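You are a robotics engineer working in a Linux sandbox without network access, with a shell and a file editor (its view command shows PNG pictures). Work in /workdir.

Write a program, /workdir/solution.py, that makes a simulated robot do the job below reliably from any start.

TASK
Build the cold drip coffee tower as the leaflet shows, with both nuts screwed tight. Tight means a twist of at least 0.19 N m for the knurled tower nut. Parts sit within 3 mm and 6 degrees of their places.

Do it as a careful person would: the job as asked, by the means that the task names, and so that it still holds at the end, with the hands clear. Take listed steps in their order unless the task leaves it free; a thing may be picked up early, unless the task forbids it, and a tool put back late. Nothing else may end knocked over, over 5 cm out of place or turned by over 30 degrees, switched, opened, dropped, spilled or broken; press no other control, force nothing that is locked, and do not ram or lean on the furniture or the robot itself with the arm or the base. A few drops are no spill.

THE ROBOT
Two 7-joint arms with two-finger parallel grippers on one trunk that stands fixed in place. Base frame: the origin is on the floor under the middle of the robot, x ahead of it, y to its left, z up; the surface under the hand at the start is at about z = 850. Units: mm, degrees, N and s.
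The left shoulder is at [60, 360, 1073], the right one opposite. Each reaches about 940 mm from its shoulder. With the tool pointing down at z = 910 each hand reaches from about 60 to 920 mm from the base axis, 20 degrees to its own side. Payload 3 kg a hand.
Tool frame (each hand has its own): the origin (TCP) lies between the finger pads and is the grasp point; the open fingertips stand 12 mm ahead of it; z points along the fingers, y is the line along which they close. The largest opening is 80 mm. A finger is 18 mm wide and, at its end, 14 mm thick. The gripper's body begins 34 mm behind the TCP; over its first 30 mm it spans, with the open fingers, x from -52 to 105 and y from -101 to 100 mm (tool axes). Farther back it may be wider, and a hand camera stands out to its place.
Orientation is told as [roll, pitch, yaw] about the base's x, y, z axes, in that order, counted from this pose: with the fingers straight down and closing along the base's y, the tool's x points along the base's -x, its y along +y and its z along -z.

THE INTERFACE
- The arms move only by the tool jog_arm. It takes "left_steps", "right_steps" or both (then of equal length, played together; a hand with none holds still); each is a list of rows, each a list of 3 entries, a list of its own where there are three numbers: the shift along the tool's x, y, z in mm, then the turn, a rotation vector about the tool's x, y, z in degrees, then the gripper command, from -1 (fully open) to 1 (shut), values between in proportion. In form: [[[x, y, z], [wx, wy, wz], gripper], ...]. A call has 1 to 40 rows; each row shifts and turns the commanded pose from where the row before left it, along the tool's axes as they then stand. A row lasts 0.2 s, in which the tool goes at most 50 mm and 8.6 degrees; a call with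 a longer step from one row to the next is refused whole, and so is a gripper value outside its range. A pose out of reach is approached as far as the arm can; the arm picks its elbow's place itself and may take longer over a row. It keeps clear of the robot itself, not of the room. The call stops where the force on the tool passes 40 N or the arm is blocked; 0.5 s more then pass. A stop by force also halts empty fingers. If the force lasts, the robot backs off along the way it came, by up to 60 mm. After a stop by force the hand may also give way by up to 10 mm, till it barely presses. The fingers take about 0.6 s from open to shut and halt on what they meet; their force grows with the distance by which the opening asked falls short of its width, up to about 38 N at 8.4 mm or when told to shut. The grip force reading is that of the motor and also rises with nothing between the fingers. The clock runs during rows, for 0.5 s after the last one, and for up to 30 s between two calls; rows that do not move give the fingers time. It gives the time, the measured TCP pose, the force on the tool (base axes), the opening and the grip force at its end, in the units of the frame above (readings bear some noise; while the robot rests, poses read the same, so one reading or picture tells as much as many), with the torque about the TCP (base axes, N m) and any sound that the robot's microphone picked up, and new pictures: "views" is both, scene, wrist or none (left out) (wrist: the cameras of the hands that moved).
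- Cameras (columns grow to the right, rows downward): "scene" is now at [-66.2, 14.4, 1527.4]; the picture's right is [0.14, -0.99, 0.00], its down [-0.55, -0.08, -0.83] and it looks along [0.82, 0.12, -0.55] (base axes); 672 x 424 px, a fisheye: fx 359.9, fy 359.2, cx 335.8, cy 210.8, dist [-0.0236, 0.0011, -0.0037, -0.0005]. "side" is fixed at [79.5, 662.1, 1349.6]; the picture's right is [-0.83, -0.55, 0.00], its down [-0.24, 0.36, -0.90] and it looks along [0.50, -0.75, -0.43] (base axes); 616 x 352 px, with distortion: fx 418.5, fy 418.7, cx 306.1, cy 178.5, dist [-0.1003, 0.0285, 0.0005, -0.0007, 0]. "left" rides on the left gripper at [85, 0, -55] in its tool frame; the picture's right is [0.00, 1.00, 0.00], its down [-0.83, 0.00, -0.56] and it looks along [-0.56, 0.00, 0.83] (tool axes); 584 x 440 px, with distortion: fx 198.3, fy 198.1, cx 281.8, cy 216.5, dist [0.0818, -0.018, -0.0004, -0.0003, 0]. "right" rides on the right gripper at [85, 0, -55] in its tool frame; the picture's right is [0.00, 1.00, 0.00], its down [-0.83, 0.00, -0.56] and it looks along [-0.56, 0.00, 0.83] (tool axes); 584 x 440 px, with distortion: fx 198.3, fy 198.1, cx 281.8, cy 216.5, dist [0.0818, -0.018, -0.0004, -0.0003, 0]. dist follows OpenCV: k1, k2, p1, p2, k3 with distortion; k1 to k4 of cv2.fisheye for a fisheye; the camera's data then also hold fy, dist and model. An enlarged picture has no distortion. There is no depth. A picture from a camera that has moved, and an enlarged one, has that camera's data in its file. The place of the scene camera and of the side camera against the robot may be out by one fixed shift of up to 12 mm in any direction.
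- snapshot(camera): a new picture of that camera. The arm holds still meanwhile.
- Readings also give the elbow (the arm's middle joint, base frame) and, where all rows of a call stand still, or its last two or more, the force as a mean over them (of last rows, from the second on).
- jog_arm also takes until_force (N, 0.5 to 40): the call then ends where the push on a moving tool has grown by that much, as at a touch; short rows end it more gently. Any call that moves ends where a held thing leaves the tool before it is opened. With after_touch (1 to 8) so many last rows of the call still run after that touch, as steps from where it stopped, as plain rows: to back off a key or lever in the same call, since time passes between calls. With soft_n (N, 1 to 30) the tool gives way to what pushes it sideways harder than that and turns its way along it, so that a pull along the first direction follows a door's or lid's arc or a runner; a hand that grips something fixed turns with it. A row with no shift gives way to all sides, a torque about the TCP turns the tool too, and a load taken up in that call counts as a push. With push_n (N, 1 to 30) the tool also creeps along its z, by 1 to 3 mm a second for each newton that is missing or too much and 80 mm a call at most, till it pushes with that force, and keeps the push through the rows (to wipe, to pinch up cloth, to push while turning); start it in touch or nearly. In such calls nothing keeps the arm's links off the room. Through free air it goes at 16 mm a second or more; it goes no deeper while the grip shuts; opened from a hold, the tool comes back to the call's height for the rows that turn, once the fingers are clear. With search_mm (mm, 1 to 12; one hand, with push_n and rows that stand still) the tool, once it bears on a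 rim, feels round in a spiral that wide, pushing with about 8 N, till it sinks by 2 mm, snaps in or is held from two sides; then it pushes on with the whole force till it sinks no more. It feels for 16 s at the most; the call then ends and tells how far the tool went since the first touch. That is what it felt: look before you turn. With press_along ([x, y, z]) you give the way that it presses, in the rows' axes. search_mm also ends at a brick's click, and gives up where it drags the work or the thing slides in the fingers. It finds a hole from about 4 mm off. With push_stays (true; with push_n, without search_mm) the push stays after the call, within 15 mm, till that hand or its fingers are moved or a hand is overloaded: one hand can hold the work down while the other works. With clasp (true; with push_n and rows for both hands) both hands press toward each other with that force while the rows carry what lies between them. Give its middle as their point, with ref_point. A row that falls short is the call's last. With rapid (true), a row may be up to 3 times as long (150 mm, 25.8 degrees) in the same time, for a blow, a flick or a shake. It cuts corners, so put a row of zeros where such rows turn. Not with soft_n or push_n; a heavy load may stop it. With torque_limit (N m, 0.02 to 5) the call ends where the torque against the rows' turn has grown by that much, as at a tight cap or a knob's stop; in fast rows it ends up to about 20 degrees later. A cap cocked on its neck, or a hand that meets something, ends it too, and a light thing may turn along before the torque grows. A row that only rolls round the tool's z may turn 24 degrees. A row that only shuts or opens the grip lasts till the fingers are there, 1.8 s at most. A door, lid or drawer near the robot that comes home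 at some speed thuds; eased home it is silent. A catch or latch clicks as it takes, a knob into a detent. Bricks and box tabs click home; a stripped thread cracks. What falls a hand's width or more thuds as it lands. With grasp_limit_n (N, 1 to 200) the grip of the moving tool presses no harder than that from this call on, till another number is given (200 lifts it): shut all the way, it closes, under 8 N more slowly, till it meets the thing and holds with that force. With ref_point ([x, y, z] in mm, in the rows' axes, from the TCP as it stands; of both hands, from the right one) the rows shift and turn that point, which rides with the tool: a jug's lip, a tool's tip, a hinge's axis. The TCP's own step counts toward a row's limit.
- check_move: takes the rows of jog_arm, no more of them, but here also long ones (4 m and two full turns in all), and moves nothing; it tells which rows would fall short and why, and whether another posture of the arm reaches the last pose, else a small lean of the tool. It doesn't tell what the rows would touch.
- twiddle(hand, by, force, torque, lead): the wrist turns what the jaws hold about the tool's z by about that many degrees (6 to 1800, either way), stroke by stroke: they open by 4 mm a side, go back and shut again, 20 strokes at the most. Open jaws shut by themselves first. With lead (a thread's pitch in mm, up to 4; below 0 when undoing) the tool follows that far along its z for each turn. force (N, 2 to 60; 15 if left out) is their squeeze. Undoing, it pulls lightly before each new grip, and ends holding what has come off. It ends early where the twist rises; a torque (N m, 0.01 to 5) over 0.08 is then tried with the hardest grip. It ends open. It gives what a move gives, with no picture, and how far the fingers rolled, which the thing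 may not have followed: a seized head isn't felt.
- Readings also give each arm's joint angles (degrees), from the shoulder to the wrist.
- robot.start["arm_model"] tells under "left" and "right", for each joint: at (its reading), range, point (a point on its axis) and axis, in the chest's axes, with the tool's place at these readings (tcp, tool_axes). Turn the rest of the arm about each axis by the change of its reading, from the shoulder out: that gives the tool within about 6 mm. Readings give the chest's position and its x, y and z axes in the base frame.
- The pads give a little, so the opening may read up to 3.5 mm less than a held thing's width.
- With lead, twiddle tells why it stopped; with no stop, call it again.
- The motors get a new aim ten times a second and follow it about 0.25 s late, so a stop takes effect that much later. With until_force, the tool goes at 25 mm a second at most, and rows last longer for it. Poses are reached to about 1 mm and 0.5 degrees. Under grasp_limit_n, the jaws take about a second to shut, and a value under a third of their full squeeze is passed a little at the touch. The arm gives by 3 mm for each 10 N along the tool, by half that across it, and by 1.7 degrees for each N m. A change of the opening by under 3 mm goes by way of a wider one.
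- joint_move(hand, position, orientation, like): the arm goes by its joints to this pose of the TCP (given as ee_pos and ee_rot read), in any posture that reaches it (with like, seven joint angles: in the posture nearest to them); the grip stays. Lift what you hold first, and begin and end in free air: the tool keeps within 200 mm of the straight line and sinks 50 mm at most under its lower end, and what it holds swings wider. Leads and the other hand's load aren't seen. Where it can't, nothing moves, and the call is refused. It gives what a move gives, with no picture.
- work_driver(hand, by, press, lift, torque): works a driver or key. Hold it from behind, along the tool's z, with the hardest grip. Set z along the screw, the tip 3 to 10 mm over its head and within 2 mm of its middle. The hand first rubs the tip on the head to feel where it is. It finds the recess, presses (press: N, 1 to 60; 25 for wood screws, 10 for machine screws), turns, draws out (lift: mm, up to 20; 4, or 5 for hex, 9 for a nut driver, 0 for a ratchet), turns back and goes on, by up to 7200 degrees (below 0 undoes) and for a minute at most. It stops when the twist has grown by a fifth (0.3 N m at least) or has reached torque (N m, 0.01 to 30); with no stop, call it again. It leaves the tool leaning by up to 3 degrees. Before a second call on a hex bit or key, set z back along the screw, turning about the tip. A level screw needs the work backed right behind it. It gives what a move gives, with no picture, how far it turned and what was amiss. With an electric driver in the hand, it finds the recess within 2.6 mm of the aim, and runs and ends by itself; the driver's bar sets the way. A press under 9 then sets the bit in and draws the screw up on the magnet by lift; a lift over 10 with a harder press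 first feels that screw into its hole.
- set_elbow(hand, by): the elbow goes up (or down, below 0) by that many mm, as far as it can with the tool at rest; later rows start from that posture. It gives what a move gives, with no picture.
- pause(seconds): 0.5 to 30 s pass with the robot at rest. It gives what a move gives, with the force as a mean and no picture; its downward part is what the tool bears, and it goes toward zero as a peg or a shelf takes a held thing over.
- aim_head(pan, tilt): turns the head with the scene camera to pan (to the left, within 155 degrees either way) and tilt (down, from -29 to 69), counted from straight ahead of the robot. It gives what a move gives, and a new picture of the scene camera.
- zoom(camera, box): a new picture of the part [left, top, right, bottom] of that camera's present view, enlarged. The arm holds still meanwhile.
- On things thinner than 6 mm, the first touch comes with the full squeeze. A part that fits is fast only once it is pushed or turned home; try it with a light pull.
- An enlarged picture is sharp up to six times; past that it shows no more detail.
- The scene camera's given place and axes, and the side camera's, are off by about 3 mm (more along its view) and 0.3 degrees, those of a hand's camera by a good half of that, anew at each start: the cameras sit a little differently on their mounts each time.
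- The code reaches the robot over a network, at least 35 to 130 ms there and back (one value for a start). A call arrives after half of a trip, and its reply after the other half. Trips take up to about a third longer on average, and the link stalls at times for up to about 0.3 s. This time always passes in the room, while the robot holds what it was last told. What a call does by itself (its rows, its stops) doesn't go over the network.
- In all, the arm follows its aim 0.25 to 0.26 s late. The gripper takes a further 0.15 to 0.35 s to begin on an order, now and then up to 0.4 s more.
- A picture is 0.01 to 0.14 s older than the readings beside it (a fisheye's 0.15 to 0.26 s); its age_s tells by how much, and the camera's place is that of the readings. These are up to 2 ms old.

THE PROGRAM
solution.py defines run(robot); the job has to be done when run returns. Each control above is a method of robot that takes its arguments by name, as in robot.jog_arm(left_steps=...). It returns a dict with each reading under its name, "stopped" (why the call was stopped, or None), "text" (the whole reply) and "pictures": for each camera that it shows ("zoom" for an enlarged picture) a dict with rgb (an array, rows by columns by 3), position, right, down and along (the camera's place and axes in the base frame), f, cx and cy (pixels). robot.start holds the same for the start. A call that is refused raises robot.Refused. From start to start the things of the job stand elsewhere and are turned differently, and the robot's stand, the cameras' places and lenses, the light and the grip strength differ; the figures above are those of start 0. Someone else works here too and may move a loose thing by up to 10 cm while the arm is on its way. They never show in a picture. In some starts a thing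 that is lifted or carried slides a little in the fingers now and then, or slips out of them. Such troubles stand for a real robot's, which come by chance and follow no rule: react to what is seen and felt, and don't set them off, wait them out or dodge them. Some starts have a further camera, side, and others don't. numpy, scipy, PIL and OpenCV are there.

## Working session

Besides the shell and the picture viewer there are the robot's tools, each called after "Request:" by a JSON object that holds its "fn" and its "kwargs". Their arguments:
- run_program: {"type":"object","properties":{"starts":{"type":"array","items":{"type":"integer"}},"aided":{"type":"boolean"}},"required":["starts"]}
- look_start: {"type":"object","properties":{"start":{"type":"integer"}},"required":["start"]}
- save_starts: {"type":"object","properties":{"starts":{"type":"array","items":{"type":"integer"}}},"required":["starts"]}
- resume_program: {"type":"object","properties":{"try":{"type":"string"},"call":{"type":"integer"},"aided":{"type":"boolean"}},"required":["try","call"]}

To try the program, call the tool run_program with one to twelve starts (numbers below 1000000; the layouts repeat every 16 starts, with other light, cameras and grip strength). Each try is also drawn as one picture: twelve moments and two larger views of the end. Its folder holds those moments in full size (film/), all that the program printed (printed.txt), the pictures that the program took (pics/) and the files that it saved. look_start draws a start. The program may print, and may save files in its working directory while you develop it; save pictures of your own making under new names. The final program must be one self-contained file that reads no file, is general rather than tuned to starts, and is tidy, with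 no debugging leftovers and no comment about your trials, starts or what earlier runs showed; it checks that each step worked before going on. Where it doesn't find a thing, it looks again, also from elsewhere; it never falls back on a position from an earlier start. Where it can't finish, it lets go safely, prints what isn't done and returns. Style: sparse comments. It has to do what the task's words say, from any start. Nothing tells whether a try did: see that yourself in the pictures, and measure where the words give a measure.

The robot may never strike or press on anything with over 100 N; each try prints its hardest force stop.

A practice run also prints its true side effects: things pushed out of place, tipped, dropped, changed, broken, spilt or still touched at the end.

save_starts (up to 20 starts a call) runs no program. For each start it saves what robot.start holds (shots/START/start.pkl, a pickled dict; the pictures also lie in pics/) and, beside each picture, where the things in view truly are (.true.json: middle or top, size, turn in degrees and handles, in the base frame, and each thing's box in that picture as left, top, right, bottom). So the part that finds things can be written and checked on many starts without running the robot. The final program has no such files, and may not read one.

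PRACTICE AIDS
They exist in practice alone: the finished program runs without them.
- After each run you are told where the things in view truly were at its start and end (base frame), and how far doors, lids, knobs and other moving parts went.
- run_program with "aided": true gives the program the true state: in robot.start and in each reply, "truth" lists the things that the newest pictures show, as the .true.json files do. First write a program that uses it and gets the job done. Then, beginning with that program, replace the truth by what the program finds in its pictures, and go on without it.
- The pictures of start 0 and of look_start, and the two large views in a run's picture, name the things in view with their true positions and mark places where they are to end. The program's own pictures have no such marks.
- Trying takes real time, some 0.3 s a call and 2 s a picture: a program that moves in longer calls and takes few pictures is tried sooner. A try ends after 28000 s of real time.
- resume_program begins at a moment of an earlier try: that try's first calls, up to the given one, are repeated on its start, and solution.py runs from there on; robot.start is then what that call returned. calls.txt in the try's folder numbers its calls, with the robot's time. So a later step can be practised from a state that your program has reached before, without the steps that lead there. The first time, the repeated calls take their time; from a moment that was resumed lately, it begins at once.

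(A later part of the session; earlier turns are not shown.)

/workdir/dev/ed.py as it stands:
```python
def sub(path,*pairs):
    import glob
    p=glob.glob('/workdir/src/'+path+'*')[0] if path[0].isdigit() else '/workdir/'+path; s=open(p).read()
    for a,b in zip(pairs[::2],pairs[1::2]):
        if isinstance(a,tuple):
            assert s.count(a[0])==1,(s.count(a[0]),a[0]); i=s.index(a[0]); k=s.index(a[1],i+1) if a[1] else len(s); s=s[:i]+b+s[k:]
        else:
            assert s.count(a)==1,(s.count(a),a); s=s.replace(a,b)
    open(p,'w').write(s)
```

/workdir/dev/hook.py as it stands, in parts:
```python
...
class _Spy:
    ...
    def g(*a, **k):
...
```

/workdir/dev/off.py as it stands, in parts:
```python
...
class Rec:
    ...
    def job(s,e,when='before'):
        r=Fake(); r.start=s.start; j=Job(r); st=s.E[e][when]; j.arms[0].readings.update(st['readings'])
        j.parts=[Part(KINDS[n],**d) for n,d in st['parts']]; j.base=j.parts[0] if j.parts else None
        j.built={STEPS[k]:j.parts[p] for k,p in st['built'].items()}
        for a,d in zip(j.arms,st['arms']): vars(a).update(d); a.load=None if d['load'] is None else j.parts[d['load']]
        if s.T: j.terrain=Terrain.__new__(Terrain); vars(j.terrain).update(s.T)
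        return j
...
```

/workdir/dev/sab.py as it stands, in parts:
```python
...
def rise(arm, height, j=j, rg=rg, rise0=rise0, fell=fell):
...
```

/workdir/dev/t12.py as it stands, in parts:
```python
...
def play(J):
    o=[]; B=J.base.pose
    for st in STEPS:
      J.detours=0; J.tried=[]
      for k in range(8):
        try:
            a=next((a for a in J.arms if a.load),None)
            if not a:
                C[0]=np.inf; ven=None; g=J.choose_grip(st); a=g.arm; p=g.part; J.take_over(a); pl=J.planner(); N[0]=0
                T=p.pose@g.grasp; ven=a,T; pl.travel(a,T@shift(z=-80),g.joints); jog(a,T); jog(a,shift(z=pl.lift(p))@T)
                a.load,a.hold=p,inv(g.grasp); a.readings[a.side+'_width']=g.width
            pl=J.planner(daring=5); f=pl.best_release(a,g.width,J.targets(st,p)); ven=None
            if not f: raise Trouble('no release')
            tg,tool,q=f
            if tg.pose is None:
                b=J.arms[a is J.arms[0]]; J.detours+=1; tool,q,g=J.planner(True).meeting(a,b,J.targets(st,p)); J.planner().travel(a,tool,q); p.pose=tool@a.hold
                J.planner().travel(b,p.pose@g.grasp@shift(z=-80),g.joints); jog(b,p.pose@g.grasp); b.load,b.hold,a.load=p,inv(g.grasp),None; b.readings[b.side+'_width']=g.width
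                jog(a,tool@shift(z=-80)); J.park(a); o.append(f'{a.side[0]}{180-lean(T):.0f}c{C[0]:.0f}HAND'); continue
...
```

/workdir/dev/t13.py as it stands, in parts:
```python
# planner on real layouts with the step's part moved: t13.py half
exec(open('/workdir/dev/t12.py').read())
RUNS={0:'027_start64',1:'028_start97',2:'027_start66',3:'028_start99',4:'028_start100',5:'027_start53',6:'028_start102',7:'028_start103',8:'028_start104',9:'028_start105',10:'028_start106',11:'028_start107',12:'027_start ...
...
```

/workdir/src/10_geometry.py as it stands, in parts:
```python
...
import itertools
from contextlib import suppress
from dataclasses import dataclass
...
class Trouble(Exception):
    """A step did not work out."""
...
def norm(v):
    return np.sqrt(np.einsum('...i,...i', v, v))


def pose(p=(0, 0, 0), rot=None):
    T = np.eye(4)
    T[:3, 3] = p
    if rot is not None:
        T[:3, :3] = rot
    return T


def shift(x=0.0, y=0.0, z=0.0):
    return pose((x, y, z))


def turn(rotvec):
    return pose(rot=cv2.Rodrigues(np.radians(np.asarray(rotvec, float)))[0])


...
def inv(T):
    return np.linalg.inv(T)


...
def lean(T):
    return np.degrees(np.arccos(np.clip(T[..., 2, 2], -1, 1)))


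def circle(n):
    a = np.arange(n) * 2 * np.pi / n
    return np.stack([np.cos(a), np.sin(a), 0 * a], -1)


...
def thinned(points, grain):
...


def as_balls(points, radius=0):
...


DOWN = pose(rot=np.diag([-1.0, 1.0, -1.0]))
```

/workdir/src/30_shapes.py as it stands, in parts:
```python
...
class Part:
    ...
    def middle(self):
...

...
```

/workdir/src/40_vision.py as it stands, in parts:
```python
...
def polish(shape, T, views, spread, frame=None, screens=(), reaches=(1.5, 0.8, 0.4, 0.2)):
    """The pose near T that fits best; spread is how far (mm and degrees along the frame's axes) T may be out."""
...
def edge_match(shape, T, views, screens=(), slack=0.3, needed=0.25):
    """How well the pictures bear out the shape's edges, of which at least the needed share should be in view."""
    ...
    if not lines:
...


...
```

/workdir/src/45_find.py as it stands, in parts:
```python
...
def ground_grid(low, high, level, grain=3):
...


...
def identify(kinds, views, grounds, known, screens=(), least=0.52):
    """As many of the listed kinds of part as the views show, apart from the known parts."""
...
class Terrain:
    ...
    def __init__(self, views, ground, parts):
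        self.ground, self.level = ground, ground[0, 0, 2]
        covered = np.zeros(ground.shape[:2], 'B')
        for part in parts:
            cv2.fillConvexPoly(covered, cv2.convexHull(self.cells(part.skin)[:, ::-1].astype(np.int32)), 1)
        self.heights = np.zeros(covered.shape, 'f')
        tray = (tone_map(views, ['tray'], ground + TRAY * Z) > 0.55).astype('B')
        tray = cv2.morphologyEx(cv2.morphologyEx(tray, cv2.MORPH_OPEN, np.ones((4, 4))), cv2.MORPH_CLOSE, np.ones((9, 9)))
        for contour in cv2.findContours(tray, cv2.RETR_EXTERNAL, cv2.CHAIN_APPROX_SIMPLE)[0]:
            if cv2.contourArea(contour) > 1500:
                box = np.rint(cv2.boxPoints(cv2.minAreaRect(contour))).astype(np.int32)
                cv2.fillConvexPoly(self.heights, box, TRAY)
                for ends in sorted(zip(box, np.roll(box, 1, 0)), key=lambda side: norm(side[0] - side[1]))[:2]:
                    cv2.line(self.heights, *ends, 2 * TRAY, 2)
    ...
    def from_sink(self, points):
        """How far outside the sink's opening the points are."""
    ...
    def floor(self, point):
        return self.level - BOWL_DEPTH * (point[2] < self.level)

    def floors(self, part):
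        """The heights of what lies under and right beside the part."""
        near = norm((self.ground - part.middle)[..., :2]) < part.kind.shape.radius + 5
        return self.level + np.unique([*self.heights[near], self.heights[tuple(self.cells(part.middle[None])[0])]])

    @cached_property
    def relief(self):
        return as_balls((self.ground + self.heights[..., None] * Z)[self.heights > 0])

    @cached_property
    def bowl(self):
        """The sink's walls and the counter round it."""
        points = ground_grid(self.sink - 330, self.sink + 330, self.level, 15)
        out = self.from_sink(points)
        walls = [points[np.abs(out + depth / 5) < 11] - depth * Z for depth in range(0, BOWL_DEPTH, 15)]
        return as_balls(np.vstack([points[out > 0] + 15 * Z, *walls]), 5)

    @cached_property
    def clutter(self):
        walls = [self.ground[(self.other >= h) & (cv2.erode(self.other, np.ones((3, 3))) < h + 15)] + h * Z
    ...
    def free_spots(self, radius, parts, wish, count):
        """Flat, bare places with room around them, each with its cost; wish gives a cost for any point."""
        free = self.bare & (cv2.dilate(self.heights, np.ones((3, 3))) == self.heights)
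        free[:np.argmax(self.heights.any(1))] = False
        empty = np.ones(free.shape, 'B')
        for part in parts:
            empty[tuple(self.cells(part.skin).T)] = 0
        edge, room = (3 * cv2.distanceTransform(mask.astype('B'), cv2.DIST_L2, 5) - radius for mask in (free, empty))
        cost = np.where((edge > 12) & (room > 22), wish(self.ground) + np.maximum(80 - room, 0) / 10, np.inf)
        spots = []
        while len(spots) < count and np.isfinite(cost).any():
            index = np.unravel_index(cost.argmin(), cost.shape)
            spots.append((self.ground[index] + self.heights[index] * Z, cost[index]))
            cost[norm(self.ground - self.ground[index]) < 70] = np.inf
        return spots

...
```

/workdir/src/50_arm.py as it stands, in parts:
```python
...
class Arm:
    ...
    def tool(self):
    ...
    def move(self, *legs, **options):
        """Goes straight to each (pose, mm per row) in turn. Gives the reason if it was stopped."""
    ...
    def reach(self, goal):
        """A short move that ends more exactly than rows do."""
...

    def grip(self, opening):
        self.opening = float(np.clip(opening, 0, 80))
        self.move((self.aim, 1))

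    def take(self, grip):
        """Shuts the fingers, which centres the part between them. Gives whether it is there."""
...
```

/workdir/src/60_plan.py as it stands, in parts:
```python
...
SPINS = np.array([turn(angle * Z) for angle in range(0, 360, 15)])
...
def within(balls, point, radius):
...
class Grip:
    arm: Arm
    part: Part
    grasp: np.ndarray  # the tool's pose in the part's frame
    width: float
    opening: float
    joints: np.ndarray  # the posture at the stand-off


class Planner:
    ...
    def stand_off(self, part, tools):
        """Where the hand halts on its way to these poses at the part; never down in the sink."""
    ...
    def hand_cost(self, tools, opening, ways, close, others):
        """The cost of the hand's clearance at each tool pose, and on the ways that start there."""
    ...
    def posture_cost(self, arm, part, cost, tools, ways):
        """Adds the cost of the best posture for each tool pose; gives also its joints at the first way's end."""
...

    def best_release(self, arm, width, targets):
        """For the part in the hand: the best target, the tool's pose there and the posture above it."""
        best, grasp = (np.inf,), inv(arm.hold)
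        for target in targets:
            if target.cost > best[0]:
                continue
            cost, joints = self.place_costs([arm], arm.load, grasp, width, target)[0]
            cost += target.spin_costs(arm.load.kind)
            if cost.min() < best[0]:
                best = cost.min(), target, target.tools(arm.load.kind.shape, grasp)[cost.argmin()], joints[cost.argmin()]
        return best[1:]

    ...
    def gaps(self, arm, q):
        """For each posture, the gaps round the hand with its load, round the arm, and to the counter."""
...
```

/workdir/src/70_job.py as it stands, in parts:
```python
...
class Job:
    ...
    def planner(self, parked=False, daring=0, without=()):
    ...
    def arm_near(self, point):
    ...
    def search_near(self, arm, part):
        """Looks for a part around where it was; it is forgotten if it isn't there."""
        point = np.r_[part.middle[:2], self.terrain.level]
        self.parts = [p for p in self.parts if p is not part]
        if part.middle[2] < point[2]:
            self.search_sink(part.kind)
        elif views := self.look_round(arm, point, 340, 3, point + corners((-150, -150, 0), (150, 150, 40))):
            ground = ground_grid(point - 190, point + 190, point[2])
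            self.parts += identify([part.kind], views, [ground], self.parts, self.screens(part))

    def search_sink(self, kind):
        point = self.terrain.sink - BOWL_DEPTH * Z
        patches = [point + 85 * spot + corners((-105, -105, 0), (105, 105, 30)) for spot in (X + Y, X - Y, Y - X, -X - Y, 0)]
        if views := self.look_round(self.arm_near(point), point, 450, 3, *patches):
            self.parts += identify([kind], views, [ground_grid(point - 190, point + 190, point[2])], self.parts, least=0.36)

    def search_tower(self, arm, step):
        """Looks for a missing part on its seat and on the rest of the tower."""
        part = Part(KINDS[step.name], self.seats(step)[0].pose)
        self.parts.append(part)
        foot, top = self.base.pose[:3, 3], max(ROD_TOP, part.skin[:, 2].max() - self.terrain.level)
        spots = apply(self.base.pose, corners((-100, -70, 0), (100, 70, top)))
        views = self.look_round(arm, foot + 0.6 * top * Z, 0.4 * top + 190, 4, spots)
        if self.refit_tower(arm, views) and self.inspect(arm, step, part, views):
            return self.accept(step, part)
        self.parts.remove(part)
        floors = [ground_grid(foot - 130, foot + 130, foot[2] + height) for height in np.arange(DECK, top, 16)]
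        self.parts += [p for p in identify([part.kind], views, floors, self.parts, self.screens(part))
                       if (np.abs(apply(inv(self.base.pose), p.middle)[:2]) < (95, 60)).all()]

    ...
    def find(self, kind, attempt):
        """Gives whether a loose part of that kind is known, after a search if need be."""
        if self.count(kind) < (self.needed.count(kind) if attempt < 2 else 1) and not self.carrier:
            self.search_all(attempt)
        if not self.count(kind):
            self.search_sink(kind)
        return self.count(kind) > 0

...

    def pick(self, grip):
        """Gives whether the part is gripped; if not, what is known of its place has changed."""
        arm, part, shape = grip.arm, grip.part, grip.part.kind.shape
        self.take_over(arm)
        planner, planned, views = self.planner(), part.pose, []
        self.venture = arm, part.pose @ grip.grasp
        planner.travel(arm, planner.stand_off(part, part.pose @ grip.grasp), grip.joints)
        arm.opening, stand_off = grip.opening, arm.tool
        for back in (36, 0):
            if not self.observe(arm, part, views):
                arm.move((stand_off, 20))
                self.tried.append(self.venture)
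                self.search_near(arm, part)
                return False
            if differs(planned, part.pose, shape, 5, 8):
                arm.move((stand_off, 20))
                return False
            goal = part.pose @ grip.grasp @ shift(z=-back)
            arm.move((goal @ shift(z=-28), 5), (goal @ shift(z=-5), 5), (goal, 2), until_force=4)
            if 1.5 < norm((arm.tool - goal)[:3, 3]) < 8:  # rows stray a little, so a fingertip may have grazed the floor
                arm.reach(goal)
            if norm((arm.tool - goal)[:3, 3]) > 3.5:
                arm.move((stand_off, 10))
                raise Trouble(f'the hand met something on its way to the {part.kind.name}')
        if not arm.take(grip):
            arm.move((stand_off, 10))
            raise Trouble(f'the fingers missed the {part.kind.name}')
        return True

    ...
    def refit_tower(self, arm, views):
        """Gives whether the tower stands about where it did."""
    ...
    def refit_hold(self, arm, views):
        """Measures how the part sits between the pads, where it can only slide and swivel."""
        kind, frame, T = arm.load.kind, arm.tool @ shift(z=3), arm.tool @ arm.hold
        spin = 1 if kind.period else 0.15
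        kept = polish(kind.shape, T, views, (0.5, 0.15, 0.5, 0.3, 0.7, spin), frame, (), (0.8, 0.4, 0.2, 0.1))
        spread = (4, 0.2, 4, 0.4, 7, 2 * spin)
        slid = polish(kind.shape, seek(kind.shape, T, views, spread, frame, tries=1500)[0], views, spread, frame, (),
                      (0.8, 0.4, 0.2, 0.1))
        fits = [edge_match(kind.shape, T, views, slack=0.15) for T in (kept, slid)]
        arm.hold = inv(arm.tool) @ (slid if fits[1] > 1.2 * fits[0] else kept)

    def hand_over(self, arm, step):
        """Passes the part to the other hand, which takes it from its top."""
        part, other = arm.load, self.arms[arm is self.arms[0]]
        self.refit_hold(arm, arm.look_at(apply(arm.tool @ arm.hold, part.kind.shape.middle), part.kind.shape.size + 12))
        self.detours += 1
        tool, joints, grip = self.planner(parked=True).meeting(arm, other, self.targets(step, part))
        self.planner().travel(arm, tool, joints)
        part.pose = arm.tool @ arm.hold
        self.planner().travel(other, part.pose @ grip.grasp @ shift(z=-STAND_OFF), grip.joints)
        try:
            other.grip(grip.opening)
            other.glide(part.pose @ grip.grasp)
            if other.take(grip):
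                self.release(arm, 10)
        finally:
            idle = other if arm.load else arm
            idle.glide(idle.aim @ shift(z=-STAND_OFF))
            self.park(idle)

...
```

View /workdir/pics/s.png

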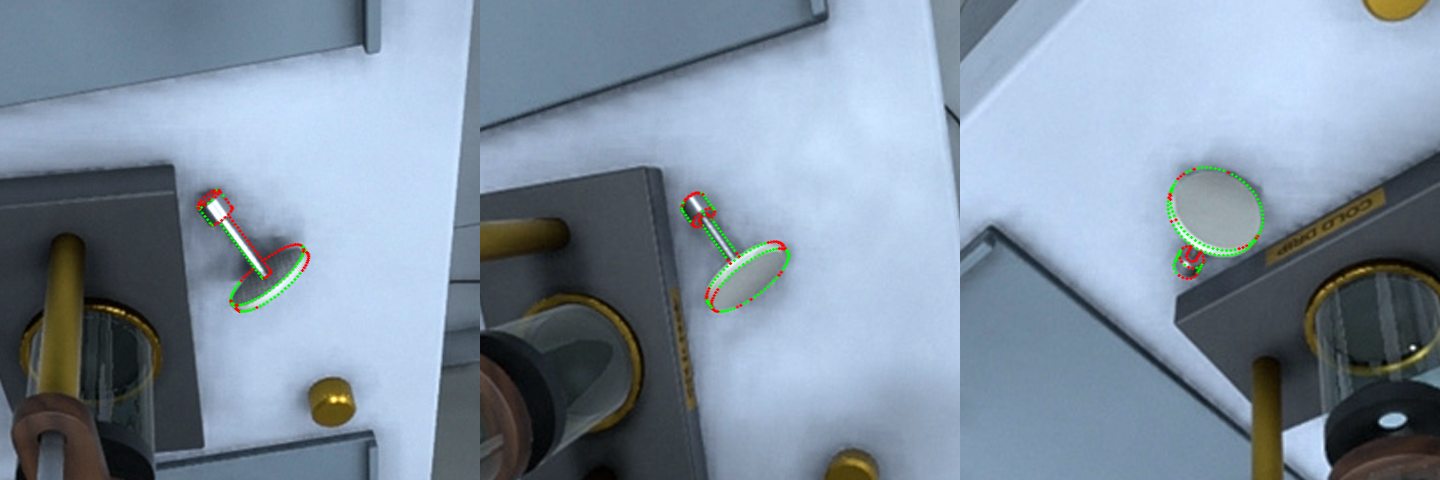

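```bash
cd /workdir; cat > /tmp/e.py <<'E'
exec(open('/workdir/dev/ed.py').read())
sub('45',"""        free[:np.argmax(self.heights.any(1))] = False
""","""        free &= self.ground[..., 0] >= self.front
""","""    @cached_property
    def relief(self):""","""    @cached_property
    def front(self):
        \"\"\"How near to the robot the counter is known to reach.\"\"\"
        return self.ground[self.heights != 0, 0].min()

    @cached_property
    def relief(self):""")
sub('60',"""    joints: np.ndarray  # the posture at the stand-off
""","""    joints: np.ndarray  # the posture at the stand-off
    way: np.ndarray = None  # with a way, the part is not lifted but drawn along under the fingertips
""",
"    def best_release(self",'''    def ways_out(self, part):
        """Short ways on which the part can slide without meeting anything, those that gain most room first."""
        terrain, skin, gains = self.terrain, thinned(part.skin, 3), {}
        steps = terrain.relief[terrain.relief[:, 2] > max(skin[:, 2].min() + 3, self.level)]
        balls = within(np.vstack([self.balls(part), steps, terrain.clutter, terrain.backdrop]), part.middle, 400)
        balls = np.vstack([balls, terrain.bowl]) if part.middle[2] < self.level else balls
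        around, ways = cKDTree(balls[:, :3]), 45 * circle(16)
        for i, way in enumerate(ways):
            distance, nearest = around.query(skin + np.linspace(0, way, 8)[:, None])
            gaps, (start, end) = (distance - balls[nearest, 3]).min(1), part.middle + np.outer((0, 1), way)
            brinks = [min(30, point[0] - terrain.front, abs(terrain.from_sink(point))) for point in (start, end)]
            if gaps[1:].min() > min(gaps[0] - 0.5, 4) and brinks[1] >= brinks[0]:
                gains[i] = min(gaps[-1], 40) + min(norm(end - self.parts[0].pose[:3, 3]), 220) / 2 - max(end[0], 700)
        return ways[sorted(gains, key=gains.get, reverse=True)]

    def best_drag(self, part):
        """The cheapest way to set the fingertips on the part and draw it into the open."""
        shape, axis, opening = part.kind.shape, part.pose[:3, 2], part.kind.grips[0][0] / 2
        crest = part.skin[part.skin[:, 2] > part.skin[:, 2].max() - 2]
        length = np.ptp(crest @ axis) * (60 < lean(part.pose) < 120)
        tools = np.vstack([pose(crest.mean(0) + along * length * axis + 3 * Z) @ SPINS @ turn(pitch * Y) @ DOWN
                           @ shift(9 * np.sign(pitch), 0, -12) for along in (0, -0.35, 0.35) for pitch in range(-60, 61, 15)])
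        for way in self.ways_out(part)[:4]:
            ways = [self.stand_off(part, tools), pose(way - 6 * Z) @ tools, pose(way + 50 * Z) @ tools]
            cost = self.hand_cost(shift(z=-4) @ tools, opening, ways, as_balls(np.empty((0, 3))), self.balls(part))
            cost += 8 * np.abs(tools[:, :3, 1] @ axis) + norm(tools[:, :2, 3] - part.middle[:2]) / shape.size
            found = [(arm, *self.posture_cost(arm, part, cost, tools, ways)) for arm in self.arms]
            arm, cost, joints = min(found, key=lambda option: option[1].min())
            if cost[i := cost.argmin()] < np.inf:
                return Grip(arm, part, inv(part.pose) @ tools[i], 0, opening, joints[i], way)

    def best_release(self''')
sub('70',"""        for part in parts:
            self.search_near(self.arm_near(part.middle), part)
        raise Trouble(f'the {step.name} cannot""","""        for daring, part in itertools.product((0, 7, 14), parts):
            if grip := self.planner(True, daring).best_drag(part):
                return grip
        for part in parts:
            self.search_near(self.arm_near(part.middle), part)
        raise Trouble(f'the {step.name} cannot""",
'''    def pick(self, grip):
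        """Gives whether the part is gripped; if not, what is known of its place has changed."""''',
'''    def pick(self, grip):
        """Gives whether the part is gripped; if not, its place or what is known of it has changed."""''',
"""        if not arm.take(grip):
            arm.move((stand_off, 10))""","""        if grip.way is not None:
            arm.wipe(grip.way)
            self.search_near(arm, part)
            return False
        if not arm.take(grip):
            arm.move((stand_off, 10))""",
("        fits = [edge_match(kind.shape, T, views, slack=0.15) for T in (kept, slid)]","    def hand_over"),
'''        guesses = [(1, kept), (0.83, slid)]
        if self.tried and 180 in kind.leans:  # after a fall it may have been taken by the wrong end
            guesses.append((0.7, polish(kind.shape, kept @ kind.shape.flip, views, (1, 0.2, 1, 0.4, 2, spin), frame)))
        arm.hold = inv(arm.tool) @ max(guesses, key=lambda g: g[0] * edge_match(kind.shape, g[1], views, slack=0.15))[1]

''',
"""            self.refit_tower(arm, views)
            goal = self.seated_tool""","""            if lean(arm.tool @ arm.hold) > 20:
                raise Trouble(f'the {step.name} has turned in the fingers')
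            self.refit_tower(arm, views)
            goal = self.seated_tool""",
"self.search_sink(part.kind)","self.search_sink()","self.search_sink(kind)\n        return","self.search_sink()\n        return","def search_sink(self, kind):","def search_sink(self):",
"""            self.parts += identify([kind], views, [ground_grid(point - 190, point + 190, point[2])], self.parts, least=0.36)
""","""            missing = list((Counter(self.needed) - Counter(p.kind for p in self.loose)).elements())
            self.parts += identify(missing, views, [ground_grid(point - 190, point + 190, point[2])], self.parts, least=0.36)
""")
sub('50',"    def grip(self, opening):",'''    def wipe(self, way):
        """Presses lightly on what is under the fingertips, draws it along and lifts off."""
        start, end = self.aim, pose(way) @ self.aim
        self.move(*[(start, 1)] * 6, (end, 3), *[(end, 1)] * 3, push_n=4, press_along=(-start[2, :3]).tolist())
        self.rise(start[2, 3] + 50 - self.tool[2, 3])

    def grip(self, opening):''')
sub('10',"from contextlib","from collections import Counter\nfrom contextlib")
sub('dev/t12.py',"                T=p.pose@g.grasp; ven=a,T;","""                if g.way is not None: p.pose=pose(g.way)@p.pose; o.append(f'DRAG{a.side[0]}{180-lean(p.pose@g.grasp):.0f}{g.way[:2].round()}'); continue
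                T=p.pose@g.grasp; ven=a,T;""")
E
python3 /tmp/e.py; head -16 src/10*; cat > /tmp/a.py <<'E'
exec(open('/workdir/dev/off.py').read())
for run,name,e in (('030_start9','filter',-1),('029_start0','nut',-1),('030_start10','grounds glass',0),('028_start106','grounds glass',-1),('029_start6','spreader',0)):
    R=Rec(run); L=[l for l in open(R.d+'/log.txt') if '> choose_grip' in l or '! choose_grip' in l]; es=[int(a.split(' E')[1].split()[0]) for a,b in zip(L,L[1:]) if '!' in b]
    j=R.job(es[e]); p=next(p for p in j.loose if p.kind.name==name); t=time.time()
    for d in (0,7,14):
        pl=j.planner(True,d); g=pl.best_drag(p)
        if g: break
    print(run,es[e],name,p.middle.round(),d,len(pl.ways_out(p)),g and (g.arm.side,g.way,(p.pose@g.grasp)[:3,3],lean(p.pose@g.grasp),abs((p.pose@g.grasp)[:3,1]@p.pose[:3,2])),f'{time.time()-t:.0f}s')
E
python3 /tmp/a.py
```

```text
"""Builds the cold drip coffee tower. Units: mm, degrees, N. Poses are 4x4 matrices in the base frame."""
import itertools
from collections import Counter
from contextlib import suppress
from dataclasses import dataclass
from functools import cache, cached_property

import cv2
import numpy as np
from scipy.sparse.csgraph import dijkstra
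from scipy.spatial import cKDTree
from scipy.spatial.transform import Rotation

X, Y, Z = np.eye(3)
COUNTER = 850
WORK_AREA = (270, -620), (1020, 620)
030_start9 184 filter [539. -59. 864.] 0 6 ('right', array([-31.82,  31.82,   0.  ]), array([527.77, -39.24, 907.78]), np.float64(120.00000000000001), np.float64(0.005629486887634425)) 1s
029_start0 284 nut [550. 177. 871.] 0 6 ('left', array([ 41.57, -17.22,   0.  ]), array([550.16, 176.34, 900.51]), np.float64(165.0), np.float64(0.04839739922346937)) 1s
030_start10 143 grounds glass [877. -42. 875.] 0 8 ('right', array([-41.57,  17.22,   0.  ]), array([878.86, -57.51, 915.92]), np.float64(120.00000000000001), np.float64(0.800418805821294)) 1s
028_start106 141 grounds glass [831. -32. 875.] 0 10 ('right', array([-31.82,  31.82,   0.  ]), array([826.4 , -32.91, 915.88]), np.float64(120.00000000000001), np.float64(0.7988638440446969)) 1s
029_start6 135 spreader [ 563. -260.  859.] 0 16 ('right', array([ 31.82, -31.82,   0.  ]), array([ 567.24, -279.72,  884.51]), np.float64(179.99999914622634), np.float64(0.010068099554451013)) 1s
```

```bash
cd /workdir && ls && wc -l src/* && ls runs 2>/dev/null | tail -5; cat dev/build.py
```

```text
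data
dev
keep
pics
runs
shots
solution.py
src
start0
   113 src/10_geometry.py
   128 src/20_chain.py
   208 src/30_shapes.py
   254 src/40_vision.py
   265 src/45_find.py
   148 src/50_arm.py
   358 src/60_plan.py
   639 src/70_job.py
  2113 total
030_start13
030_start14
030_start2
030_start5
030_start9
# build.py            -> final solution.py
# build.py dev        -> with logging hook
# build.py dev RUN E  -> resume state from episode E (a fit_in) of runs/RUN ; optional 4th arg: file with code run instead of j.build()
import sys,glob,pickle,base64,zlib
s=''.join(open(f).read() for f in sorted(glob.glob('/workdir/src/*.py')))
if len(sys.argv)>1:
    R=None; X=None
    if len(sys.argv)>3:
        d='/workdir/runs/'+sys.argv[2]; E,T=pickle.load(open(d+'/episodes.pkl','rb')); e=E[int(sys.argv[3])]
        R=base64.b64encode(zlib.compress(pickle.dumps(dict(n=e['n'],state=e['before'],terrain=T,start=pickle.load(open(d+'/start.pkl','rb')))))).decode(); print('resume at call',e['n'],e['name'],e['args'])
    if sys.argv[-1].endswith('.py'): X=open(sys.argv[-1]).read()
    s+=f'\n_RESUME = {R!r}\n_EXTRA = {X!r}\n'+open('/workdir/dev/hook.py').read()
compile(s,'solution.py','exec'); open('/workdir/solution.py','w').write(s)
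```

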